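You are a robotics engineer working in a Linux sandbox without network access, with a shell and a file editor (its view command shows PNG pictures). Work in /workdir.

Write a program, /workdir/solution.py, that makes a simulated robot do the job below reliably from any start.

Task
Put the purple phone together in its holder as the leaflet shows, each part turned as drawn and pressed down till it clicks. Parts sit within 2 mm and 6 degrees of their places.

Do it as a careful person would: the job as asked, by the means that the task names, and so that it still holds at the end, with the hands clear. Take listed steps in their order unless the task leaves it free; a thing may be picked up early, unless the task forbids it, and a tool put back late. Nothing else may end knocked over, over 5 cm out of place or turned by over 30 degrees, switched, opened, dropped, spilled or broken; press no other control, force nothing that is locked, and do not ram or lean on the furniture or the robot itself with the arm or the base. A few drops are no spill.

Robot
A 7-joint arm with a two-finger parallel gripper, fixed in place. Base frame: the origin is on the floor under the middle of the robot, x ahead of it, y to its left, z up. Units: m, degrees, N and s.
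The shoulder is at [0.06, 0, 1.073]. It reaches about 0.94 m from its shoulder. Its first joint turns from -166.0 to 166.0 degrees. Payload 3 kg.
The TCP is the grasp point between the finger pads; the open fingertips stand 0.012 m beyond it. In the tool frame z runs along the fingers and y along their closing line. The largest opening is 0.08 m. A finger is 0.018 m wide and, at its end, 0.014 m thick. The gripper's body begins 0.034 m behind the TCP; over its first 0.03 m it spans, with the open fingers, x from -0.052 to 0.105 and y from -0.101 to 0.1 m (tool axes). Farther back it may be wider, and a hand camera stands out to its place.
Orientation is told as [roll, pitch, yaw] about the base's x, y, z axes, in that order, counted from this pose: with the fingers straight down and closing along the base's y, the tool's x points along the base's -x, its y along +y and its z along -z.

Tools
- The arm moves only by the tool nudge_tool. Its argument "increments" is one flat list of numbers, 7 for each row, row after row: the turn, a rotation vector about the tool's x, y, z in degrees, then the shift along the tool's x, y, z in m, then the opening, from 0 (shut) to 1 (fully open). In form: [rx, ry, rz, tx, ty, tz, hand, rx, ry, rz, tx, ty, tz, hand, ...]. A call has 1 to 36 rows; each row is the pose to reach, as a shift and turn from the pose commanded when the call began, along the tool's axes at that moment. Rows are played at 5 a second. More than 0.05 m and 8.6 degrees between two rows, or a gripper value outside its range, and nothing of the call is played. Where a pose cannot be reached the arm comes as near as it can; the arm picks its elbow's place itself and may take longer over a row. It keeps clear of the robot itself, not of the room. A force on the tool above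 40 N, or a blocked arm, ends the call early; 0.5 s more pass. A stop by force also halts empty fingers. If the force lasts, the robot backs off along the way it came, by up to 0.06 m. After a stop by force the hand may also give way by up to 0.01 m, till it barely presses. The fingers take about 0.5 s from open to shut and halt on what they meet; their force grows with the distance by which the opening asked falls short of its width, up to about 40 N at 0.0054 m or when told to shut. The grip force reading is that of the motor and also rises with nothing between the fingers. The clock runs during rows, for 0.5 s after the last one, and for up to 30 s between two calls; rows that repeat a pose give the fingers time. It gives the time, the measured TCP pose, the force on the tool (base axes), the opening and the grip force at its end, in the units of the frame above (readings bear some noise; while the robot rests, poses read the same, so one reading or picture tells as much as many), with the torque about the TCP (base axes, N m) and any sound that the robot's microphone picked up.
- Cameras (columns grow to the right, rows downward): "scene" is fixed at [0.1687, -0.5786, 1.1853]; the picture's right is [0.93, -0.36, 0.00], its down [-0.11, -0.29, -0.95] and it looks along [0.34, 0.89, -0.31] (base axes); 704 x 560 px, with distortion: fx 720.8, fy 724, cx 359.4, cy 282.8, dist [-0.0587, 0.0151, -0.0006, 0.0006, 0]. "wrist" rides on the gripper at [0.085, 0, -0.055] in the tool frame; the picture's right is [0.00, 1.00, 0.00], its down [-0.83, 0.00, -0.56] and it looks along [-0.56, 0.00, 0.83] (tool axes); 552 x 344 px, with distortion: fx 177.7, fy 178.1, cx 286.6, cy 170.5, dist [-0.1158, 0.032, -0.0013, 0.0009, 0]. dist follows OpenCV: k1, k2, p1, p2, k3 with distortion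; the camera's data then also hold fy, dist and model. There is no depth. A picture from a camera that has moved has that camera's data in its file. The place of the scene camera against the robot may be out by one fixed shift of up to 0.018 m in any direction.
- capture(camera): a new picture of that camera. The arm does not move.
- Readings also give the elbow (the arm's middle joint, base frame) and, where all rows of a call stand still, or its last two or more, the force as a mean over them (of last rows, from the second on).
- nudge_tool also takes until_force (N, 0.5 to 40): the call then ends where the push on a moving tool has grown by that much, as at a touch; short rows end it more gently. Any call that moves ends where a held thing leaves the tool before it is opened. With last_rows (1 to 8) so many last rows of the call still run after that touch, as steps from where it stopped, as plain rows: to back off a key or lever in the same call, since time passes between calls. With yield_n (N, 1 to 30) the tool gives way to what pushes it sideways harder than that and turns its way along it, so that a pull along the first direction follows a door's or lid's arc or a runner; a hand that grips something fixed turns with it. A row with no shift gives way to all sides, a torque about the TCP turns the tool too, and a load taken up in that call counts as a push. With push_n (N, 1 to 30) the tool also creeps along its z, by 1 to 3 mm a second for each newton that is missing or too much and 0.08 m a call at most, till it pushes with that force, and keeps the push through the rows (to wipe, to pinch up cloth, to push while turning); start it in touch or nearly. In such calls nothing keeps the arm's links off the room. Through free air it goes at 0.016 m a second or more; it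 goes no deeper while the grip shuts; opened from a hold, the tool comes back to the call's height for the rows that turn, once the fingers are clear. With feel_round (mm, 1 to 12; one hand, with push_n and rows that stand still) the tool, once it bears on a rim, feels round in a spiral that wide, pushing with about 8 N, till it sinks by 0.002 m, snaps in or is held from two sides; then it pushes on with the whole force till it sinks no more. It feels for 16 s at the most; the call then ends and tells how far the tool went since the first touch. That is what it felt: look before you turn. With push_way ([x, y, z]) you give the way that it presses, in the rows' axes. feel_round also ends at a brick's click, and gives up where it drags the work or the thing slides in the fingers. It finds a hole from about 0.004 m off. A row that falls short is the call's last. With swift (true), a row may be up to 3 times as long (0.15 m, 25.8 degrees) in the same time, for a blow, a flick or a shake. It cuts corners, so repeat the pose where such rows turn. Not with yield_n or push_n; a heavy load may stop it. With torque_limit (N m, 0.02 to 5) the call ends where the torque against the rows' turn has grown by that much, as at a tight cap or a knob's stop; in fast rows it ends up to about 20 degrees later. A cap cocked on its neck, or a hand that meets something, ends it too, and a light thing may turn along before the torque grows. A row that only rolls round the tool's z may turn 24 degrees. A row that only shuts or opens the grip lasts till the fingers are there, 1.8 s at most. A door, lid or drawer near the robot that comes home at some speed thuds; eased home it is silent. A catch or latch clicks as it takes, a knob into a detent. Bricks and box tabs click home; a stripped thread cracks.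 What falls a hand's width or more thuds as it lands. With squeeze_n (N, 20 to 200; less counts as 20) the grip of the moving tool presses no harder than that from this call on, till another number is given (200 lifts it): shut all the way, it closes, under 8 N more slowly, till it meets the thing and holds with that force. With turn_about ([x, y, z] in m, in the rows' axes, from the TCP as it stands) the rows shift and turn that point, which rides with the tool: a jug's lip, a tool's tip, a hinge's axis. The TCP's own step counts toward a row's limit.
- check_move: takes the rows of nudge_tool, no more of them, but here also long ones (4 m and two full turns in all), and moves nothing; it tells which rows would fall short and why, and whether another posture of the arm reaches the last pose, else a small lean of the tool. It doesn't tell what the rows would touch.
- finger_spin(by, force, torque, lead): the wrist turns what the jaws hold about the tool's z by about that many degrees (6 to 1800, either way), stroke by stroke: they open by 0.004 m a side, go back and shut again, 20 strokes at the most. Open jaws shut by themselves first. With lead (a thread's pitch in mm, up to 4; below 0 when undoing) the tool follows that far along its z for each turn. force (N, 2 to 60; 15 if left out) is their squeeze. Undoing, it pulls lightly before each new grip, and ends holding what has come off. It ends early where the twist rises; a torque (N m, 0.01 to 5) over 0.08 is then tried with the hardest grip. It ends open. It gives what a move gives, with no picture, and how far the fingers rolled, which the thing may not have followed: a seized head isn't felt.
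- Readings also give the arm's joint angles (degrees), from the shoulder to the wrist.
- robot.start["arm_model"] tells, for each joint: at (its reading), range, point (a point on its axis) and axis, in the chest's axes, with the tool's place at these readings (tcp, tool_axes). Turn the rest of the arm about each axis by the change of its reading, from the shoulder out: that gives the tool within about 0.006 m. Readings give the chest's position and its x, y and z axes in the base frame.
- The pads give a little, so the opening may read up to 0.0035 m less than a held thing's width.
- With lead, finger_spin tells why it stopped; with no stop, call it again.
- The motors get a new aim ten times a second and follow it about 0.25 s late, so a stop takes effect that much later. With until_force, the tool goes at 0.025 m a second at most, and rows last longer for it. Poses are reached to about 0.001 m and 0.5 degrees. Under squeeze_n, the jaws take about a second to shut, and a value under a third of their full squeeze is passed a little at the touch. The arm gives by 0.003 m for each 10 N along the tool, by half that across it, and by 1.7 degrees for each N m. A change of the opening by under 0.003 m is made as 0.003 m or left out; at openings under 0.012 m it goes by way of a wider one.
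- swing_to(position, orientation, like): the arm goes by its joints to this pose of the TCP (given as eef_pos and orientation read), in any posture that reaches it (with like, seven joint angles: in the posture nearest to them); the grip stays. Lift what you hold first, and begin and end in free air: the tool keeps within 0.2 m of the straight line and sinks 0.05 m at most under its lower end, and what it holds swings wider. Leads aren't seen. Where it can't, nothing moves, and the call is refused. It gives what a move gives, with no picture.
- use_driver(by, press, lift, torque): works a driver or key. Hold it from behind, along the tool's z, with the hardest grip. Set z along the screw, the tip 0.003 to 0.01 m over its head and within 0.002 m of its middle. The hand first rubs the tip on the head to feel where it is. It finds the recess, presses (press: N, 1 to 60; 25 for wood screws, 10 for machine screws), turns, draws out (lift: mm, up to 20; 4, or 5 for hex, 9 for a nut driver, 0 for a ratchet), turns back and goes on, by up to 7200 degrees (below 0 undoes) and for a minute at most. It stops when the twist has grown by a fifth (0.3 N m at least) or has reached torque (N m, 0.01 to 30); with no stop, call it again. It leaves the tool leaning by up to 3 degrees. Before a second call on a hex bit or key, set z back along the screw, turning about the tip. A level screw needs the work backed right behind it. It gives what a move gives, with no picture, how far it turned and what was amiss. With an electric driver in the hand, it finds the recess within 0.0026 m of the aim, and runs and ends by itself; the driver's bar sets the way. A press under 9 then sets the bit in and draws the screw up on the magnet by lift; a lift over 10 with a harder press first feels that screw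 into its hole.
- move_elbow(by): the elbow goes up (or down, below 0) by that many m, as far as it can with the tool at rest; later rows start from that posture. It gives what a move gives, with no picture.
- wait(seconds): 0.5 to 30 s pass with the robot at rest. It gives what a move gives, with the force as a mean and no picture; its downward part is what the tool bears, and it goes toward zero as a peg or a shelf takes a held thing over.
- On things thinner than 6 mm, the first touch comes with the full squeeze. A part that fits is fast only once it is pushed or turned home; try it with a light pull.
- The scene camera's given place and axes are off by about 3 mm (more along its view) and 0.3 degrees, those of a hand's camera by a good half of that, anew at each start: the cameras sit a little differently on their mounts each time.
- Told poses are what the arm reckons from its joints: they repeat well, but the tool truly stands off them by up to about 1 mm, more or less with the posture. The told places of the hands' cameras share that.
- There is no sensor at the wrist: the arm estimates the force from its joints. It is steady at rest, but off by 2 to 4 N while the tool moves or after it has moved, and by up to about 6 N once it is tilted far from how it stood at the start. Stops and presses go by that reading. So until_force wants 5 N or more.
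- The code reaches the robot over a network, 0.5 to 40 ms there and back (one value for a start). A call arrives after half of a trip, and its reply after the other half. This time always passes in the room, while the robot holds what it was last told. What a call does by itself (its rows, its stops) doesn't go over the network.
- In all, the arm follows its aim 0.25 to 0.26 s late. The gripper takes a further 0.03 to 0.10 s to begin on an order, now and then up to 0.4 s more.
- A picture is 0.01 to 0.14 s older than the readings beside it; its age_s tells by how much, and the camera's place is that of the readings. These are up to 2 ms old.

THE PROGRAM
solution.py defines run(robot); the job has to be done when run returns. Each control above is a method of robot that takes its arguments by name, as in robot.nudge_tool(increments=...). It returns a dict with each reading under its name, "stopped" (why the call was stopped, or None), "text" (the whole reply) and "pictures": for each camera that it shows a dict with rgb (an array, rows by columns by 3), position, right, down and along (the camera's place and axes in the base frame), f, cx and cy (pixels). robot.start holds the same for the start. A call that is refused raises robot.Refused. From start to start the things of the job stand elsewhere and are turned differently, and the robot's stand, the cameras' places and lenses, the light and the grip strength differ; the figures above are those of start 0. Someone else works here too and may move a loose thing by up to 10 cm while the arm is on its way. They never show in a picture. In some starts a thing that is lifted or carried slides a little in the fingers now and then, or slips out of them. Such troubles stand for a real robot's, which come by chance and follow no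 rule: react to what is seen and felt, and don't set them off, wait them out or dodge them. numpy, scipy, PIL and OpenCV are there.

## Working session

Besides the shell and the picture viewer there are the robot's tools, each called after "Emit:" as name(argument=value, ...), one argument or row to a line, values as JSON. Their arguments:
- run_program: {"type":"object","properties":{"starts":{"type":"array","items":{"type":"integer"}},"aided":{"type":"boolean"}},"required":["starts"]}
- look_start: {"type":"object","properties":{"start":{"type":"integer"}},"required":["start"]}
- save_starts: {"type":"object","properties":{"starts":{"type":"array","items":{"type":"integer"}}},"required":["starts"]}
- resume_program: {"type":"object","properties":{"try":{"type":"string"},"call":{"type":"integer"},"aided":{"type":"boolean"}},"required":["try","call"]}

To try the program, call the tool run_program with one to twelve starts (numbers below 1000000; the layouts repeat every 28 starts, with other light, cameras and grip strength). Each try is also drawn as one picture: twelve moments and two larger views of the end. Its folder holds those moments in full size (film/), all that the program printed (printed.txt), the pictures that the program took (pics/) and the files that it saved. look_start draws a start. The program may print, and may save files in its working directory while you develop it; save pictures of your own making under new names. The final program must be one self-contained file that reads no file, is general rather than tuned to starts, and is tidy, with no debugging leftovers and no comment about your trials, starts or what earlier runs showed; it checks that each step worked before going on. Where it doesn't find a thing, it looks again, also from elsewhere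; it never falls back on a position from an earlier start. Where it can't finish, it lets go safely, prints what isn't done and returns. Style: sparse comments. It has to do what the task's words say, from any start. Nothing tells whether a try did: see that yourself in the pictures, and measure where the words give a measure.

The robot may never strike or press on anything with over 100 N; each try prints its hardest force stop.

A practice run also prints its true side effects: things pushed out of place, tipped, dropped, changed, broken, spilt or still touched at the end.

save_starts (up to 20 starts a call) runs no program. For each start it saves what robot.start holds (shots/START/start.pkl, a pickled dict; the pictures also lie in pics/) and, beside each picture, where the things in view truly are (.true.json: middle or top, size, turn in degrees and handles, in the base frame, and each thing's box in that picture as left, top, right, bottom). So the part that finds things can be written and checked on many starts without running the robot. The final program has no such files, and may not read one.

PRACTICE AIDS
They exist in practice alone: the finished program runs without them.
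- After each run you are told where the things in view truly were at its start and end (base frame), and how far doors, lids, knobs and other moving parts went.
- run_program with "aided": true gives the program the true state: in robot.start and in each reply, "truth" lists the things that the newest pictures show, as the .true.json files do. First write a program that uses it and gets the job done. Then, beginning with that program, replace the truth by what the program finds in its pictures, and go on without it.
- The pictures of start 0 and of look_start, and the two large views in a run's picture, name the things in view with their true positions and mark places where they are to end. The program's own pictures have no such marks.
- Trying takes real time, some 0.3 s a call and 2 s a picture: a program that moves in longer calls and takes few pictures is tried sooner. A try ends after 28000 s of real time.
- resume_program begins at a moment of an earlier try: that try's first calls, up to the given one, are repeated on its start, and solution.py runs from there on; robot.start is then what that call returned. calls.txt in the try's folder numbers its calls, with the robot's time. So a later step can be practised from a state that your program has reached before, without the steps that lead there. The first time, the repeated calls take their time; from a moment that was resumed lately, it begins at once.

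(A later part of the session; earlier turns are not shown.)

```bash
cd /workdir && ls && wc -l src/* && cat build.sh && cat ed.py && cat x25.py
```

```text
__pycache__
a.py
arm0.py
arm1.py
arm2.py
ba.pkl
ba.py
bench.py
build.sh
dev.py
ed.py
engine.py
ev.py
ex1.py
ex10.py
ex2.py
ex3.py
ex4.py
ex5.py
ex6.py
ex7.py
ex8.py
ex9.py
feat.py
geom.py
hyp.py
lib0.py
mk.py
models0.py
mos.py
ortho2.py
pics
refine.py
refine2.py
runs
seats.py
shots
show.py
solution.py
src
src_v1
src_v2
src_v3
src_v4
src_v5
start0
summ.py
sweep.py
t1.py
t10.py
t11.py
t12.py
t13.py
t14.py
t2.py
t3.py
t4.py
t5.py
t6.py
t7.py
t8.py
t9.py
tmp
tr.py
vis.py
x1.py
x10.py
x11.py
x12.py
x13.py
x14.py
x15.py
x16.py
x17.py
x18.py
x19.py
x2.py
x20.py
x21.py
x22.py
x23.py
x24.py
x25.py
x26.py
x27.py
x28.py
x3.py
x4.py
x5.py
x6.py
x7.py
x8.py
x9.py
xh.py
   31 src/dev_tail.py
   58 src/p1_geometry.py
   85 src/p2_shapes.py
  103 src/p3_parts.py
  311 src/p4_vision.py
  186 src/p5_arm.py
  542 src/p6_job.py
 1316 total
#!/bin/bash
cd /workdir
if [ "$1" = final ]; then cat src/p[0-9]*.py | grep -v '#D$' | sed -E 's/, tag=("[^"]*"|part\.name \+ "[^"]*")//; s/\(self, tag=""\)/(self)/' > solution.py
else cat src/p[0-9]*.py src/dev_tail.py $2 > solution.py; fi
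python3 -m py_compile solution.py
def sub(p,old,new):
    s=open(p).read(); assert s.count(old)>=1,(p,old); open(p,'w').write(s.replace(old,new))
def between(p,a,b,new):
    s=open(p).read(); i=s.index(a); j=s.index(b,i); open(p,'w').write(s[:i]+new+s[j:])
P2,P3,P4,P5,P6='src/p2_shapes.py','src/p3_parts.py','src/p4_vision.py','src/p5_arm.py','src/p6_job.py'
_adv = Job.advance
def adv(s, *a):
    if time.time() - T0 > 1000: log("  GIVEUP"); raise s.robot.Refused("dev time cap")
    return _adv(s, *a)
Job.advance = adv
```

```bash
cd /workdir && cat src/p1_geometry.py src/p2_shapes.py src/p3_parts.py
```

```text
"""Puts the purple phone together in its holder. Lengths are in mm, angles in degrees, poses are 4x4 matrices."""
from dataclasses import dataclass, replace
from itertools import product

import cv2
import numpy as np
from scipy.spatial.transform import Rotation


# ---------------------------------------------------------------- geometry

def twist(values):
    pose = np.eye(4)
    pose[:3, :3] = Rotation.from_rotvec(values[3:6], degrees=True).as_matrix()
    pose[:3, 3] = values[:3]
    return pose


def untwist(pose):
    return np.r_[pose[:3, 3], Rotation.from_matrix(pose[:3, :3]).as_rotvec(degrees=True)]


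def frame(x=0.0, y=0.0, z=0.0, yaw=0.0):
    return twist([x, y, z, 0, 0, yaw])


def at_height(pose, z):
    return frame(z=z - pose[2, 3]) @ pose


def inv(pose):
    return np.linalg.inv(pose)


def apply(pose, points):
    return np.asarray(points, float) @ pose[:3, :3].T + pose[:3, 3]


def yaw_of(pose):
    return np.degrees(np.arctan2(-pose[0, 1], pose[1, 1]))


def tilt_of(pose):
    return np.degrees(np.arccos(min(pose[2, 2], 1.0)))


def levelled(pose):
    return frame(*pose[:3, 3], yaw_of(pose))


def wrap(angle, period=360.0):
    return (angle + period / 2) % period - period / 2


def apart(a, b):
    return np.hypot(*(a[:2, 3] - b[:2, 3]))


# ---------------------------------------------------------------- the kit
# A shape is a list of rounded boxes (x, y, length, width, radius, foot, top, colour), lowest first.

def slab(length, width, radius, top, colour, x=0, y=0, foot=0):
    return x, y, length, width, radius, foot, top, colour


def mark(x, y, length, width, z, colour, radius=0.2):
    return x, y, length, width, radius, z, z, colour


def disc(x, y, diameter, z, colour):
    return mark(x, y, diameter, diameter, z, colour, diameter / 2)


def camera_module(size, colour):
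    return [slab(size, size, 0.6, 3, "black"), mark(0, 0, size - 0.3, size - 0.3, 3, colour),
            slab(0.78 * size, 0.78 * size, 0.39 * size, 3.6, "lens", foot=3), disc(0, 0, 0.56 * size, 3.7, "glass")]


def shield(length, width, holes):
    return [slab(length, width, 0.6, 2.15, "steel")] + [disc(x, y, 1, 2.15, "black") for x, y in holes]


def fence(x, y, length, width):
    return [slab(length - 2.5, 0.9, 0.1, 2.6, "tin", x, y + side * width / 2, 1.3) for side in (-1, 1)] + \
        [slab(0.9, width - 2.5, 0.1, 2.6, "tin", x + side * length / 2, y, 1.3) for side in (-1, 1)]


def card_reader(x, width):
    return [slab(13, width, 0.3, 2.8, "chip", x, -21, 1.3)] + \
        [mark(x + i * 3.5, -21 + j * 2, 2.3, 1.3, 2.8, "gold") for i in (-1, 0, 1) for j in (-1, 1)]


CORNERS = [(i, j) for i in (-1, 1) for j in (-1, 1)]
SCREWS = [disc(93 * i, 43 * j, size, -6.85, colour) for size, colour in ((7.8, "silver"), (3.3, "black"))
          for i, j in CORNERS]
HOLDER = [slab(202.5, 102.5, 6, -7.8, "slate", foot=-13.8), disc(-84.5, 0, 12, -7.8, "red"),
          mark(0, -45.7, 55, 5, -7.8, "tin"), *SCREWS, slab(126, 50, 2, 0, "chip", foot=-7.8),
          *[slab(22, 6, 0.3, 3.1, "steel", 59.1 * i, 36.4 * j, -7.8) for i, j in CORNERS],
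          *[slab(6, 22, 0.3, 3.1, "steel", 73.3 * i, 22 * j, -7.8) for i, j in CORNERS]]
CHASSIS_MARKS = [mark(-43, 15.85, 16, 20, 1.85, "yellow", 0.5), mark(9, 8.85, 72, 34, 1.85, "black"),
                 mark(-6, -21.1, 32, 8, 1.85, "pink", 1)]
BOARD_MARKS = [mark(-39, 17, 10.5, 12.5, 1.4, "chip"), mark(-11, -21, 23.5, 5.4, 1.4, "chip"),
               mark(-39, -3, 8, 8, 1.4, "black"), mark(-39, -19, 10, 10, 1.4, "black"),
               mark(-39, -3, 5.5, 5.5, 1.4, "gold"), mark(-39, -19, 5.5, 5.5, 1.4, "gold"),
               mark(47.5, -21.1, 2.7, 8.1, 1.4, "gold"), *card_reader(15.5, 10), *card_reader(34, 9),
               *fence(-39, 17, 18.6, 20.6), *fence(-39, -3, 11.6, 11.6), *fence(-39, -19, 13.6, 13.6),
               *fence(-11, -21, 31.6, 13.6)]
SHAPES = {
    "chassis": [slab(140, 66, 9, 3.6, "silver"), *CHASSIS_MARKS, mark(-61.5, 15.7, 8.6, 7.6, 2, "grey"),
                mark(-61.5, 0, 6.6, 12.6, 2, "grey"), mark(-61.5, -16, 7.6, 7.6, 2, "grey"),
                disc(57.5, 23.6, 7.6, 2, "grey"), mark(57.9, 8.2, 13.6, 14.6, 2, "grey"),
                mark(57.5, -14.8, 13.6, 24.2, 2, "grey")],
    "port board": [slab(15, 25.5, 0.5, 1.3, "green"), mark(-4, -6.3, 2.7, 8.2, 1.5, "gold"),
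                   slab(7, 8.8, 0.8, 4.3, "steel", 4, 6.2, 1.3)],
    "logic board": [slab(22, 58, 0.5, 1.3, "teal", x=-39), slab(100, 16, 0.5, 1.3, "teal", y=-21), *BOARD_MARKS],
    "headphone module": [slab(10, 9, 1, 4, "white"), mark(3.15, 0, 2.5, 6.9, 4, "orange")],
    "ear speaker": [slab(7.9, 13.9, 1.5, 3.9, "black"), mark(0, 0, 4.6, 10.5, 4, "steel", 2.2)],
    "selfie camera": camera_module(8.9, "blue"),
    "coin motor": [slab(9, 9, 4.5, 4, "steel"), disc(0, 0, 6.4, 4.1, "red")],
    "speaker block": [slab(14.9, 15.9, 2, 4.9, "black"), mark(0, 0, 10.1, 12.1, 5, "copper", 3),
                      mark(0, 0, 5.9, 7.9, 5, "chip", 1.8)],
    "square shield": shield(17, 19, [(5 * i, 4.75 * j) for i in (-1, 0, 1) for j in (-1, 1)]),
    "zoom camera": camera_module(9.9, "brass"),
    "wide camera": camera_module(12, "steel"),
    "memory card": [slab(15, 11, 0.8, 0.7, "red"), mark(-5, 0, 4, 9.6, 0.7, "white")],
    "micro sim": [slab(15, 12, 0.8, 0.7, "yellow"), mark(-4.9, 0, 3.5, 10.1, 0.7, "navy")],
    "long shield": shield(30, 12, [(4.6 * (i - 2.5), 3 * j) for i in range(6) for j in (-1, 1)]),
    "link board": [slab(15, 11, 0.5, 2.3, "black"), mark(0, 0, 14.8, 10.7, 2.3, "steel"),
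                   mark(0, 0, 6.3, 10.4, 2.3, "orange")],
    "pouch battery": [slab(75.6, 37.6, 1.5, 4, "black"), mark(-32, 0, 9.8, 34.4, 4, "yellow", 1),
                      mark(5.1, 0, 62.4, 34.4, 4, "white", 1)],
    "antenna cover": [slab(7.6, 2.2, 0.3, 4.5, "grey", y=-24), slab(7.6, 2.2, 0.3, 4.5, "grey", y=24),
                      slab(7.6, 50, 0.6, 5.7, "tin", foot=4.5),
                      *[mark(x * s, y * s, length, width, 5.7, "brass") for s in (-1, 1)
                        for x, y, length, width in ((0, 20.9, 5.2, 1.3), (2, 14.5, 1.3, 14), (-2, 12, 1.3, 19))]],
    "charging coil": [slab(75.6, 37.6, 0.5, 0.85, "black"), mark(-26.9, 0, 20.4, 12.5, 0.9, "orange"),
                      disc(5.1, 0, 35.1, 0.9, "copper"), disc(5.1, 0, 12.7, 0.9, "black")],
    "back shell": [slab(140.2, 66.1, 9, 5.2, "purple"), mark(28, 0, 29, 4, 5.2, "lilac"),
                   disc(-43, -3, 9.4, 4.9, "mat"), disc(-43, -19, 9.4, 4.9, "mat")],
    "camera bezel": [slab(17, 33, 3.5, 2.1, "steel"), mark(0, 0, 16.2, 32.3, 2.1, "black", 3),
                     *[disc(0, y, size, 2.1, colour) for size, colour in ((11.2, "silver"), (9, "black"), (4.4, "navy"))
                       for y in (-8, 8)]],
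}
PALETTE = dict(
    silver=(94, 93, 84), yellow=(153, 121, 19), black=(28, 28, 27), pink=(122, 81, 63), grey=(46, 47, 41),
    green=(21, 65, 38), gold=(120, 95, 40), steel=(95, 95, 92), teal=(16, 46, 54), chip=(30, 31, 30),
    tin=(63, 71, 70), white=(149, 148, 140), orange=(143, 81, 21), blue=(40, 64, 92), lens=(29, 30, 29),
    glass=(36, 37, 38), red=(127, 39, 35), copper=(89, 60, 37), brass=(105, 84, 51), navy=(37, 37, 44),
    purple=(52, 34, 68), lilac=(82, 68, 92), slate=(33, 37, 41), mat=(1, 85, 120), table=(105, 121, 105))


@dataclass(frozen=True)
class Part:
    """The phone's frame has its origin on the holder's pad and the holder's arrow at -x; a part's lies on its foot."""

    name: str
    mat: str
    rest: tuple     # x, y and turn of its labelled post on the mat
    seat: tuple     # x, y and z in the phone, once it is home
    grip: tuple     # x, y and z of the fingertips in the part's frame, and the hand's heading
    width: float    # between the fingers
    floor: float    # z in the phone above which the fingertips clear its neighbours
    press: tuple    # x, y and z in the phone of the spot to press, once it is home
    tumbled: list = None  # its shape while it does not lie right side up

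    @property
    def shape(self):
        return self.tumbled or SHAPES[self.name]

    @property
    def body(self):
        return max(self.shape, key=lambda layer: layer[2] * layer[3])

    @property
    def size(self):
        return radius_of(self.shape)

    @property
    def is_card(self):
        return self.body[6] < 0.8

    @property
    def attitudes(self):
        """The part right side up and, if it is small enough to tumble, upside down and on a side."""
        solids = [layer for layer in self.shape if layer[6] > layer[5]]
        length, width, height = *self.body[2:4], max(layer[6] for layer in solids)
        shapes = zip(*[(slab(a, b, radius, height - foot, colour, -x, y, height - top),
                        slab(top - foot, b, 0.3, x + (length + a) / 2, colour, (top + foot - height) / 2, y,
                             x + (length - a) / 2),
                        slab(a, top - foot, 0.3, y + (width + b) / 2, colour, x, (top + foot - height) / 2,
                             y + (width - b) / 2)) for x, y, a, b, radius, foot, top, colour in solids])
        steady = (True, height > 2 and length < 20, height > 2 and width < 20 and length != width)
        return [self] + [replace(self, tumbled=sorted(shape, key=lambda layer: layer[6]))
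                         for shape, possible in zip(shapes, steady) if possible and self.size < 30]

    @property
    def footprint(self):
        """Points that cover the part's underside."""
        return np.array([(x + i * (a / 2 + 0.5), y + j * (b / 2 + 0.5), 0) for x, y, a, b, *_ in self.shape
                         for i in np.linspace(-1, 1, 2 + int(a / 5)) for j in np.linspace(-1, 1, 2 + int(b / 5))])


STEPS = [
    Part("chassis", "large", (0, -94, 0), (0, 0, 0), (0, 0, -3, 180), 66, -5, (9, 8.85, 2.4)),
    Part("port board", "small", (-81, 46, 0), (57.5, -14.8, 2.3), (2.5, 0, -2.3, 180), 25.5, 4.6, (60, -14.7, 6.6)),
    Part("logic board", "large", (0, 0, 0), (-4, 0, 2.4), (2, -21, -2.3, 180), 16, 4.6, (-8, -21, 5.3)),
    Part("headphone module", "small", (81, 46, 0), (-61.5, 15.75, 2.4), (0, 0, -1.5, 90), 10, 5.9, (-61.5, 17, 6.5)),
    Part("ear speaker", "small", (27, 46, 0), (-61.5, 0, 2.4), (0, 0, -1.5, 90), 8, 5.9, (-61.5, 0, 6.5)),
    Part("selfie camera", "small", (-27, 46, 0), (-61.5, -16, 2.4), (0, 0, -2, 90), 9, 5.9, (-61.5, -18, 6.7)),
    Part("coin motor", "small", (-27, -4, 0), (57.5, 23.6, 2.3), (2.5, 0, -1.5, 180), 9, 5.3, (60, 24, 6.3)),
    Part("speaker block", "small", (-81, -4, 0), (57.9, 8.3, 2.4), (2, 0, -0.5, 180), 16, 7.2, (59, 8.3, 7.3)),
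    Part("square shield", "small", (-81, -56, 0), (-43, 17, 4.5), (0, 0, -2, 180), 19, 5.9, (-43, 18, 6.6)),
    Part("zoom camera", "small", (81, -4, 0), (-43, -3, 4.5), (0, 0, -2, 180), 10, 7.2, (-43, -3, 8.6)),
    Part("wide camera", "small", (27, -4, 0), (-43, -19, 4.5), (0, -3, -2, 90), 12, 7.2, (-43, -21, 8.4)),
    Part("memory card", "small", (81, -56, 0), (30, -21, 5.3), (-3.5, 0, -2.4, 180), 11, 6.9, (30, -27, 6.4)),
    Part("micro sim", "small", (27, -56, 0), (11.5, -21, 5.3), (0, 0, -2.4, 180), 12, 6.9, (11.5, -21, 6.4)),
    Part("long shield", "small", (-27, -56, 0), (-15, -21, 4), (6, 0, -2, 180), 12, 5.9, (-15, -27, 6.5)),
    Part("link board", "small", (-81, -108, 0), (48.5, -21, 3.9), (0, -3, -1.8, 90), 15, 7, (52, -24, 6.2)),
    Part("pouch battery", "small", (-54, 108, 0), (9, 8.85, 2.5), (0, 0, -1.5, 180), 38, 7.1, (9, 8.85, 6.8)),
    Part("antenna cover", "small", (-27, -108, -90), (-61.5, 0, 2.4), (0, 0, 1, 180), 50, 4.6, (-61.5, 0, 8)),
    Part("charging coil", "small", (54, 108, 0), (9, 8.85, 7), (0, 0, -2.8, 180), 38, 7.4, (9, 8.85, 7.9)),
    Part("back shell", "large", (0, 96, 0), (0, 0, 4.3), (0, 0, -1, 180), 66, -5, (0, 0, 9.5)),
    Part("camera bezel", "small", (27, -108, 90), (-43, -11, 9.5), (0, 0, -2, 90), 17, 10.5, (-43, -11, 11.6)),
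]
MATS = {"small": slab(222, 288, 7, -8, "mat", foot=-11), "large": slab(178, 288, 7, -8, "mat", foot=-11)}
BAY_GUIDES = [slab(9, 9, 0, 7.7, "silver", 9 + 35 * i, 8.85 + 16 * j) for i, j in CORNERS]
POST_TOP, TABLE = -2.8, -13.8
GROUNDS = {"mat": -8.0, "table": TABLE, "slate": -5.0, "silver": 3.0}  # colour: its height in the phone's frame
BENCH_GUESS = 754.0


def shifted(shape, x, y, turn=0, z=0):
    """A shape moved by x, y, z after a turn by a multiple of 90 degrees."""
    pose, across = frame(x, y, 0, turn), round(turn / 90) % 2
    return [(*apply(pose, [cx, cy, 0])[:2], *((b, a) if across else (a, b)), radius, foot + z, top + z, colour)
            for cx, cy, a, b, radius, foot, top, colour in shape]


def laid_mat(name, parts):
    return [MATS[name]] + [layer for part in parts if part.mat == name for layer in shifted(part.shape, *part.rest)]


def post_under(part):
    layers = [layer for layer in part.shape if layer[5] == 0 or layer is part.body]
    return [slab(a - inset, b - inset, 0, foot, "mat", x, y, -8) for x, y, a, b, _, foot, *_ in layers
            if (inset := max(min(a, b) / 4, 2.5)) < min(a, b)]
```

```bash
cd /workdir && cat src/p4_vision.py src/p5_arm.py
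```

```text
# ---------------------------------------------------------------- seeing

FINGER = [(12, 9, 15), (-8, 10, 20), (-20, 11, 31), (-34, 11, 33)]  # z, half width, thickness


class View:
    """One picture with its lens and its camera's pose; `clear` is 0 where the hand hides the room."""

    known_rays = {}

    def __init__(self, picture, mount=np.eye(4)):
        self.rgb = picture["rgb"].astype(np.float32)
        self.size = np.array(self.rgb.shape[1::-1])
        u, _, vt = np.linalg.svd(np.array([picture[k] for k in ("right", "down", "along")], float).T)
        self.pose = frame(*np.array(picture["position"]) * 1000)
        self.pose[:3, :3] = u @ vt
        self.pose = self.pose @ mount
        self.focal = np.array([picture["f"], picture.get("fy", picture["f"])], float)
        self.centre = np.array([picture["cx"], picture["cy"]], float)
        self.dist = np.array(picture.get("dist", np.zeros(5)), float)
        self.clear = np.ones(self.rgb.shape[:2], np.float32)

    def hide_hand(self, tool, opening):
        seen = inv(self.pose) @ tool
        for side in (-1, 1):
            corners = [(i * half, side * (opening / 2 + j * thickness), z)
                       for z, half, thickness in FINGER for i in (-1, 1) for j in (0, 1)]
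            cv2.fillConvexPoly(self.clear, cv2.convexHull(np.int32(np.round(self.pixels(apply(seen, corners))))), 0)
        self.clear[int(self.pixels(apply(seen, [0, 0, -27]))[1]):] = 0

    @property
    def rays(self):
        key = (*self.focal, *self.centre, *self.dist)
        if key not in self.known_rays:
            grid = np.stack(np.meshgrid(*map(np.arange, self.size)), -1).astype(float)
            lens = np.array([[self.focal[0], 0, self.centre[0]], [0, self.focal[1], self.centre[1]], [0, 0, 1]])
            flat = cv2.undistortPointsIter(grid.reshape(-1, 1, 2), lens, self.dist, None, None, (3, 60, 1e-7))
            self.known_rays[key] = np.float32(np.dstack([flat.reshape(grid.shape), np.ones(grid.shape[:2])]))
        return self.known_rays[key]

    def pixels(self, points):
        """Pixels of points given in the camera's frame."""
        depth = np.maximum(points[..., 2], 1.0)
        x, y = (np.clip(points[..., i] / depth, -3, 3) for i in (0, 1))
        k1, k2, p1, p2, k3 = self.dist
        r2 = x * x + y * y
        gain = 1 + r2 * (k1 + r2 * (k2 + r2 * k3))
        bent = [x * gain + 2 * p1 * x * y + p2 * (r2 + 2 * x * x), y * gain + p1 * (r2 + 2 * y * y) + 2 * p2 * x * y]
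        return np.stack(bent, -1) * self.focal + self.centre

    def boxes(self, seen, shape, margin):
        """Pixel bounds of each layer of a shape whose pose in the camera's frame is `seen`."""
        corners = [[(x + i * a / 2, y + j * b / 2, z) for i in (-1, 0, 1) for j in (-1, 0, 1) for z in (foot, top)]
                   for x, y, a, b, _, foot, top, _ in shape]
        uv = self.pixels(apply(seen, corners))
        return np.clip(np.c_[uv.min(1) - margin, uv.max(1) + margin + 1], 0, np.tile(self.size, 2)).astype(int)

    def from_above(self, plane, ticks):
        """The picture laid out on a grid in the plane z = 0 of a pose, and where the camera sees that plane."""
        uv = np.float32(self.pixels(apply(inv(self.pose) @ plane, flat_grid(ticks))))
        return cv2.remap(self.rgb, uv, None, cv2.INTER_LINEAR), cv2.remap(self.clear, uv, None, cv2.INTER_LINEAR) > 0.99


def flat_grid(ticks):
    return np.dstack([*np.meshgrid(ticks, ticks), np.zeros((len(ticks), len(ticks)))])


def blur(image, sigma):
    return cv2.GaussianBlur(image, (0, 0), sigma).reshape(image.shape)


def outline_distance(px, py, layer):
    x, y, length, width, radius = map(float, layer[:5])
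    qx, qy = np.abs(px - x) - (length / 2 - radius), np.abs(py - y) - (width / 2 - radius)
    return np.hypot(np.maximum(qx, 0), np.maximum(qy, 0)) + np.minimum(np.maximum(qx, qy), 0) - radius


def radius_of(shape):
    return max(np.hypot(abs(x) + length / 2, abs(y) + width / 2) for x, y, length, width, *_ in shape)


def tones(rgb):
    """Colours on a scale on which hue counts for more than brightness, which varies with shadow and gloss."""
    levels = 200 * np.log((rgb + 25) / 90)
    return levels - 0.7 * levels.mean(-1, keepdims=True)


def likeness(photo, seen, plan, counts):
    """Correlation of the plan with the photo at each shift, over the pixels that are seen and that count."""
    def sums(image, kernel):
        return cv2.matchTemplate(image, kernel, cv2.TM_CCORR)

    photo, plan = tones(photo) * seen[..., None], tones(plan) * counts[..., None]
    area = np.maximum(sums(seen, counts), 1)
    photo_sum = np.dstack([sums(channel, counts) for channel in cv2.split(photo)])
    plan_sum = np.dstack([sums(seen, channel) for channel in cv2.split(plan)])
    shared = sums(photo, plan) - (photo_sum * plan_sum).sum(2) / area
    photo_spread = sums((photo ** 2).sum(2), counts) - (photo_sum ** 2).sum(2) / area
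    plan_spread = sums(seen, (plan ** 2).sum(2)) - (plan_sum ** 2).sum(2) / area
    scores = shared / np.sqrt((np.abs(photo_spread) + 20 * area) * (np.abs(plan_spread) + 20 * area))
    return scores * np.minimum(area / (0.7 * counts.sum() + 1), 1)


def search(views, shape, around, within, turns, ground, step, avoid=()):
    """The pose in the plane of `around` at which the shape's plan best fits the views, and its score.

    With no `ground` colour to surround the plan, only the pattern on its face counts.
    """
    margin = 3 * step + 1 if ground else -1.2
    half = int((radius_of(shape) + abs(margin)) / step) + 1
    span = int(within / step) + 1
    grid = flat_grid(np.arange(-half, half + 1) * step)
    plan, nearest = np.float32(grid * 0 + PALETTE[ground or shape[0][7]]), np.inf
    for layer in shape:
        distance = outline_distance(grid[..., 0], grid[..., 1], layer)
        plan += np.float32(np.clip(0.5 - distance / step, 0, 1))[..., None] * (np.float32(PALETTE[layer[7]]) - plan)
        nearest = np.minimum(nearest, distance)
    plan, counts = blur(plan, 1.0), np.float32(nearest < margin)
    photos = [view.from_above(around @ frame(z=shape[0][6]), np.arange(-half - span, half + span + 1) * step)
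              for view in views]
    places = apply(around, flat_grid(np.arange(-span, span + 1) * step))
    allowed = np.linalg.norm(places - around[:3, 3], axis=2) <= within
    for other, radius in avoid:
        allowed &= np.linalg.norm(places[..., :2] - other[:2, 3], axis=2) > radius
    best = around, 0.0
    for turn in turns:
        spin = cv2.getRotationMatrix2D((half, half), -float(turn), 1)
        turned, mask = (cv2.warpAffine(image, spin, counts.shape) for image in (plan, counts))
        scores = [likeness(photo, np.float32(seen), turned, np.float32(mask > 0.99)) for photo, seen in photos]
        scores = np.mean(scores, axis=0) * allowed - 0.0002 * abs(turn)
        row, column = np.unravel_index(scores.argmax(), scores.shape)
        if scores[row, column] > best[1]:
            best = around @ frame((column - span) * step, (row - span) * step, 0, turn), float(scores[row, column])
    return best


def between_mats(view, step=5):
    """The likeliest rough pose of a dark plate that has a blue mat at either end, and its score."""
    def share(mask, length, width, x=0, y=0):
        return np.roll(cv2.blur(np.float32(mask), (length // step, width // step)), (-y // step, -x // step), (0, 1))

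    ticks, found = np.arange(-850, 851, step), []
    for turn in range(-150, 61, 5):
        plane = frame(0, 0, BENCH_GUESS, turn)
        photo, seen = view.from_above(plane, ticks)
        blue = photo[..., 2] > 1.5 * photo[..., 0] + 25
        dark = seen & ~blue & (photo.max(2) < 0.55 * np.median(view.rgb))
        scores = share(dark, 200, 100) * (1 - share(dark, 200, 40, y=-75)) * (ticks[:, None] > 300)
        scores *= (0.1 + share(blue, 100, 220, 215, -30)) * (0.1 + share(blue, 100, 220, -215, -30))
        row, column = np.unravel_index(scores.argmax(), scores.shape)
        found.append((plane @ frame(ticks[column], ticks[row]), scores.max()))
    return max(found, key=lambda guess: guess[1])


def changes(before, after, level, size):
    """The places, taken to lie at a level, where two pictures from one pose differ, each with how much they do."""
    rays = after.rays @ after.pose[:3, :3].T
    points = after.pose[:3, 3] + rays * (level - after.pose[2, 3]) / np.minimum(rays[..., 2:], -0.1)
    uv = np.float32(before.pixels(apply(inv(before.pose), points)))
    old, usable = (cv2.remap(image, uv, None, cv2.INTER_LINEAR) for image in (before.rgb, before.clear))
    usable = np.float32(usable * after.clear * (rays[..., 2] < -0.5) > 0.99)
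    usable = cv2.erode(usable, np.ones((9, 9)))[..., None]
    gain = np.median(((after.rgb + 1) / (old + 1))[usable[..., 0] > 0], axis=0)
    sigma = 1 + size / 8
    difference = blur((after.rgb - gain * old) * usable, sigma)
    slack = 0.3 * cv2.morphologyEx(blur(old, sigma), cv2.MORPH_GRADIENT, np.ones((3, 3)))
    strength = np.linalg.norm(np.maximum(np.abs(difference) - slack, 0), axis=2)
    strength *= -rays[..., 2] / np.linalg.norm(rays, axis=2)
    peaks = (strength == cv2.dilate(strength, np.ones((int(5 * sigma),) * 2))) & (strength > 10)
    return [(frame(*point), amount) for point, amount in zip(points[peaks], strength[peaks])]


def coverage(distance):
    return np.clip(0.5 - distance / (np.hypot(*np.gradient(distance)) + 1e-6), 0, 1)


class Match:
    """Compares a shape with one view by their edges; the colours of its faces are taken from the view."""

    def __init__(self, view, shape, seen, scale):
        self.view, self.shape, self.scale = view, shape, scale
        boxes = view.boxes(seen, shape, 8 + 3 * scale)
        self.low, self.high = boxes[:, :2].min(0), boxes[:, 2:].max(0)
        self.area = np.s_[self.low[1]:self.high[1], self.low[0]:self.high[0]]
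        self.clear = view.clear[self.area][..., None]
        self.usable = (self.high - self.low).min() > 8 and self.clear.sum() > 50
        if self.usable:
            self.weights = [np.maximum(blur(self.clear, sigma), 1e-3) for sigma in (scale, 2.5 + scale)]
            self.data = self.edges(view.rgb[self.area])
            self.names = sorted({layer[7] for layer in shape} | {layer[7] + " side" for layer in shape
                                                                 if layer[6] > layer[5]})

    def edges(self, image):
        image = image * self.clear
        fine, coarse = self.weights
        return (blur(image, self.scale) / fine - blur(image, 2.5 + self.scale) / coarse) * self.clear

    def paint(self, seen, colours):
        back = np.float32(inv(seen))
        eye, rays = back[:3, 3], self.view.rays[self.area] @ back[:3, :3].T
        slant = rays[..., :2] / np.maximum(-rays[..., 2:], 0.02)
        image = np.zeros((*rays.shape[:2], colours.shape[1]), np.float32)
        boxes = np.clip(self.view.boxes(seen, self.shape, 2), np.tile(self.low, 2), np.tile(self.high, 2))
        for layer, (u0, v0, u1, v1) in zip(self.shape, boxes - np.tile(self.low, 2)):
            if u1 - u0 < 2 or v1 - v0 < 2:
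                continue
            at, (foot, top, name) = np.s_[v0:v1, u0:u1], layer[5:]
            cuts = [outline_distance(*(eye[i] + slant[at][..., i] * (eye[2] - z) for i in (0, 1)), layer)
                    for z in np.linspace(top, foot, 1 + min(int(np.ceil(top - foot)), 5), dtype=np.float32)]
            for face, distance in [(name + " side", np.min(cuts, 0))] * (top > foot) + [(name, cuts[0])]:
                image[at] += coverage(distance)[..., None] * (colours[self.names.index(face)] - image[at])
        return blur(image, 0.9)

    def draw(self, seen, colours):
        return self.edges(self.paint(seen, colours))

    def explain(self, values):
        """Face colours that come nearest to the given weighted pixel values."""
        basis = self.basis * self.trust
        return np.linalg.solve(basis.T @ basis + 0.02 * np.eye(len(self.names)), basis.T @ values)

    def compare(self, seen):
        basis = self.draw(seen, np.eye(len(self.names), dtype=np.float32))
        self.band = np.abs(basis).max(2) > 0.01
        self.basis, data = basis[self.band], self.data[self.band]
        self.trust = np.ones((len(data), 1), np.float32)
        for _ in range(2):
            self.colours = np.float32(self.explain(data * self.trust))
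            self.drawn = self.basis @ self.colours
            miss = np.linalg.norm(data - self.drawn, axis=1, keepdims=True)
            self.noise = max(np.median(miss), 1.0) if len(miss) else 1.0
            self.trust = (1 + (miss / (2.5 * self.noise)) ** 2) ** -0.5
        self.score = float(((data ** 2).sum() - (miss ** 2).sum()) / ((data ** 2).sum() + 1e-6))
        return ((data - self.drawn) * self.trust / self.noise).ravel()

    def change(self, seen):
        """How the drawing differs at a nearby pose, less what other colours would explain."""
        step = (self.draw(seen, self.colours)[self.band] - self.drawn) * self.trust
        return ((step - (self.basis * self.trust) @ self.explain(step)) / self.noise).ravel()


def fit(views, shape, seen_by, spread, scales=(2.0, 0.7)):
    """The parameters for which seen_by(view, parameters) lays the shape onto each view, and the worst view's score.

    `spread` tells how far each parameter is expected to lie from zero.
    """
    spread = np.asarray(spread, float)
    free, values, matches = np.flatnonzero(spread), np.zeros(len(spread)), []
    for scale in scales:
        matches = [match for view in views if (match := Match(view, shape, seen_by(view, values), scale)).usable]
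        for _ in range(8 if matches else 0):
            residual = np.concatenate([match.compare(seen_by(match.view, values)) for match in matches])
            slopes = np.array([np.concatenate([match.change(seen_by(match.view, values + nudge)) for match in matches])
                               for nudge in 0.05 * np.eye(len(values))[free]]) / 0.05
            prior = ((3 + 3 * scale) / spread[free]) ** 2
            step = np.linalg.solve(slopes @ slopes.T + np.diag(prior), slopes @ residual - prior * values[free])
            largest = np.abs(step).max()
            values[free] += step * (0.5 + scale) / max(largest, 0.5 + scale)
            if largest < 0.05 * scale:
                break
    return values, min((match.score for match in matches), default=0.0)


def refine(views, shape, pose, spread, scales=(2.0, 0.7)):
    values, score = fit(views, shape, lambda view, p: inv(view.pose) @ pose @ twist(p), spread, scales)
    return pose @ twist(values), score


def resemblance(view, shape, pose):
    """How much nearer the picture is to the shape in its known colours than to the ground round it."""
    seen = inv(view.pose) @ pose
    match = Match(view, shape, seen, 0.7)
    if not match.usable:
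        return 0.0
    faces = match.paint(seen, np.eye(len(match.names), dtype=np.float32))
    cover, photo = faces.sum(2, keepdims=True), view.rgb[match.area]
    inside, bare = (cover * match.clear)[..., 0] > 0.05, np.float32(cover < 0.01) * match.clear
    if inside.sum() < 10:
        return 0.0
    spread, weight = (sum(blur(image, sigma) / sigma ** 3 for sigma in (1.5, 4, 10, 25))[inside]
                      for image in (photo * bare, bare))
    ground, faces, cover, photo = spread / (weight + 1e-12), faces[inside], cover[inside], photo[inside]
    colours = np.array([PALETTE[name.split()[0]] for name in match.names], float)
    sides = np.array([name.endswith(" side") for name in match.names])
    lights = np.dstack([faces * ~sides @ colours, faces * sides @ colours, cover * np.full(3, 30)])  # top, side, gloss
    terms, behind = lights.reshape(-1, 3), (1 - cover) * ground
    prior = np.diag(0.05 * (terms ** 2).sum(0) + 1)
    gains = np.linalg.solve(terms.T @ terms + prior, terms.T @ (photo - behind).ravel() + prior @ [1, 0.8, 0])
    drawn = np.maximum(behind + lights @ gains.clip([0.45, 0.3, -0.2], [1.9, 1.5, 1.5]), 0)
    with_shape, without = (2 + np.sqrt(3 * np.mean((tones(image) - tones(photo)) ** 2)) for image in (drawn, ground))
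    return max(1 - with_shape / without, -0.3)


class Relief:
    """The height of the room on a grid of millimetres, from shapes that lie level at their poses."""

    def __init__(self, things, table):
        self.grid = np.full((2400, 2400), table, np.float32)
        layers = [(pose[2, 3] + top, apply(pose, [(x + i * a / 2, y + i * j * b / 2, 0) for i, j in CORNERS]))
                  for pose, shape in things for x, y, a, b, _, _, top, _ in shape]
        for top, corners in sorted(layers, key=lambda layer: layer[0]):
            cv2.fillConvexPoly(self.grid, np.int32(np.round(corners[:, :2])) + 1200, float(top))

    def under(self, points):
        cells = np.int32(np.round(points[..., :2])) + 1200
        return self.grid[cells[..., 1], cells[..., 0]]

    def clearance(self, points):
        return (points[..., 2] - self.under(points)).min()


# ---------------------------------------------------------------- the arm

SHOULDER = np.array([60.0, 0.0, 1073.0])
REACH, FULL_REACH = 695.0, 712.0  # from the shoulder to the wrist, at ease and at most
TIP = frame(z=12)
CAMERA_OFFSET = 85.0
STIFFNESS = 2.1  # N for each mm that the hand is held back


class Trouble(Exception):
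    """A step did not work."""


def hand_at(x, y, z, heading, pitch=0.0):
    """The tool's pose with the fingertips at x, y, z; the camera trails the heading."""
    return frame(x, y, z, heading) @ twist([0, 0, 0, 0, 180 + pitch, 0]) @ inv(TIP)


def camera_over(x, y, z, heading):
    return frame(x, y, z, heading) @ hand_at(CAMERA_OFFSET, 0, 0, 0)


def lowest_tip(tool):
    return apply(tool @ TIP, [(-9, 0, 0), (9, 0, 0)])[:, 2].min()


def sole_points(opening, margin):
    """Points in the tool's frame that cover the ends of both fingers, and a margin round them."""
    across = np.linspace(opening / 2 - 1, opening / 2 + 14.5 + margin, 9)
    return np.array([(x, side * y, 12) for x in np.linspace(-9 - margin, 9 + margin, 11) for y in across
                     for side in (-1, 1)])


def stretch(tool):
    """How far the arm's wrist is from its shoulder."""
    out = apply(tool, [0, 0, -207]) - SHOULDER
    across = out - (out @ tool[:3, 2]) * tool[:3, 2]
    return np.linalg.norm(out - 88 * across / np.linalg.norm(across))


def outward(tool):
    direction = tool[:2, 3] - SHOULDER[:2]
    return direction / np.linalg.norm(direction)


def azimuth(tool):
    return np.degrees(np.arctan2(*outward(tool)[::-1]))


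def within_reach(tool, reach=REACH):
    while stretch(tool) > reach:
        tool = frame(*-5 * outward(tool)) @ tool
    return tool


def winding(tool):
    """How far the arm's last joint is from the middle of its range."""
    return wrap(azimuth(tool) - yaw_of(tool) + 45)


def path(start, end, pace):
    turn = azimuth(end) - azimuth(start) - winding(end) + winding(start)
    lean = untwist(frame(yaw=-turn) @ end @ inv(start))[3:]
    shift = end[:3, 3] - start[:3, 3]
    count = int(max(np.linalg.norm(shift) / pace, (abs(turn) + np.linalg.norm(lean)) / 8)) + 1
    poses = []
    for share in np.arange(1, count + 1) / count:
        pose = frame(yaw=turn * share) @ twist([0, 0, 0, *lean * share]) @ start
        pose[:3, 3] = start[:3, 3] + shift * share
        poses.append(within_reach(pose, max(REACH, stretch(start), stretch(end)) + 1))
    return poses


class Arm:
    """Moves to absolute poses by keeping track of the pose last commanded."""

    def __init__(self, robot):
        self.robot, self.dice, self.clicked = robot, np.random.default_rng(0), False
        self.read(robot.start)
        self.aim, self.gap = self.pose, min(self.width, 80.0)
        self.last_shut = self.pose  # where the fingers last held or pressed something

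    def read(self, reply):
        self.pose = frame(*np.array(reply["eef_pos"]) * 1000)
        self.pose[:3, :3] = Rotation.from_euler("xyz", reply["orientation"], degrees=True).as_matrix() * [-1, 1, -1]
        self.width = reply["gripper_width"] * 1000
        self.push = reply.get("mean force", reply["force"])[2]
        self.clicked |= any(sound in str(reply.get("heard")) for sound in ("snap", "click"))
        self.stopped = reply.get("stopped")
        self.reply = reply  #D
        if self.stopped or reply.get("heard") or "reach" in reply["text"]: log("   >>", self.stopped and self.stopped[:60], reply.get("heard"), [l[-60:] for l in reply["text"].split("\n") if "reach" in l], reply["force"], reply["joint angles"])  #D

    def play(self, poses, touching=False, **options):
        """Plays one row for each pose; a stop is a trouble unless a touch is expected."""
        rows = [untwist(inv(self.aim) @ pose) for pose in poses]
        increments = [float(value) for row in rows for value in (*row[3:], *row[:3] / 1000, self.gap / 80)]
        self.read(self.robot.nudge_tool(increments=increments, **options))
        if self.gap == 0:
            self.last_shut = self.pose
        lag = untwist(inv(poses[-1]) @ self.pose)
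        if self.stopped:
            self.aim = self.pose
        else:
            self.aim = poses[-1] @ twist(lag * (0 if touching else 0.3 if np.abs(lag).max() < 1.5 else 1))
        if self.stopped and not touching:
            raise Trouble(self.stopped)

    def move(self, *stops, pace=35.0, rest=1, **options):
        poses = [pose for start, end in zip((self.aim, *stops), stops) for pose in path(start, end, pace)]
        if len(poses) + rest > 36:
            self.play(poses[:30], **options)
            poses = path(self.aim, stops[-1], pace)[:36 - rest]
        self.play(poses + poses[-1:] * rest, **options)

    def settle(self, target, tolerance, radius=0.0):
        """The joints come to rest in coarse steps, so the aim is varied a little till the fingertips land well."""
        aim = target
        for attempt in range(12):
            self.move(aim, pace=10, rest=2)
            error = (self.pose @ TIP - target @ TIP)[:3, 3] * [1, 1, 0.5]
            miss = np.linalg.norm([*error, 0.6 * radius * np.radians(wrap(yaw_of(self.pose) - yaw_of(target)))])
            if miss < tolerance * (1 + 0.08 * attempt) or error[2] > 0.6:
                break
            aim = target @ TIP @ twist(self.dice.normal(0, [0.05, 0.05, 0.15, 0.12, 0.12, 0.06])) @ inv(TIP)
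        log("   settle", attempt + 1, untwist(inv(target) @ self.pose), self.push)  #D
        if apart(self.pose, target) > 3:
            raise Trouble("the hand did not reach its place")

    def feel_down(self, lowest, step=0.7, force=2.7):
        """Lowers the fingertips till they bear on something or are at the height `lowest`.

        The force reading drifts, so the amount by which the hand is held back counts as much.
        """
        self.play([self.aim] * 2)
        slack = self.push
        while self.push - slack + STIFFNESS * (self.pose - self.aim)[2, 3] < 2 * force and not self.stopped:
            if max(lowest_tip(self.aim), lowest_tip(self.pose) - 0.5) < lowest:
                return False
            self.play([frame(z=-step) @ self.aim] * 3, touching=True)
        return True

    def bear_down(self, spot, firmest, wary):
        """Presses in growing steps till a click; tells whether it left off because the thing gave way without one.

        A thing that lies loose at the bottom of its pocket may kick back if it is pressed further.
        """
        self.move(frame(z=3.5) @ spot, pace=10, rest=3, touching=True)
        slack, force, depth, lag = self.push, 0.0, -1.8, 0.0
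        trace = []  #D
        while not self.clicked and depth < 20:
            depth += 0.5 + 0.13 * max(force - 2, 0)
            self.play([frame(*-0.2 * max(depth, 0) * outward(spot), -depth) @ spot] * 3, touching=True)
            force, proud = self.push - slack, lowest_tip(self.pose) - lowest_tip(spot)
            trace.append("%.1f/%.0f" % (proud, force))  #D
            if self.stopped or wary and lag > 0.8 and proud + depth < lag - 0.1:
                log("  press" if self.clicked else "  gave", self.clicked, " ".join(trace))  #D
                return not self.clicked
            lag = proud + depth
            if min(force, 1.5 * STIFFNESS * lag) > min(firmest, 10 if proud > 2.4 else firmest):
                break
        log("  press", self.clicked, " ".join(trace))  #D
        return False

    def set_fingers(self, gap, squeeze=20):
        self.gap = float(np.clip(gap, 0, 80))
        self.play([self.aim], touching=True, squeeze_n=squeeze)

    def stroke(self, *gaps):
        increments = [float(value) for gap in gaps for value in (0, 0, 0, 0, 0, 0, gap / 80)]
        self.read(self.robot.nudge_tool(increments=increments, squeeze_n=200))
        self.gap = gaps[-1]
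        return self.width - self.gap

    def trim_fingers(self, gap):
        """The jaws move in whole millimetres from where they stand; long quick strokes give them a new fraction."""
        for attempt, strokes in enumerate([[]] + [[80], [30, 5], [80, 80]] * 12):
            first = wrap(self.stroke(*strokes, gap + 3), 1)
            if abs(first) < 0.3:
                second = self.stroke(gap)
                if abs(second) < 0.45 and abs(first + second) / 2 < 0.08 + 0.003 * attempt:
                    break
        else:
            self.stroke(gap)
        self.gap = self.width
```

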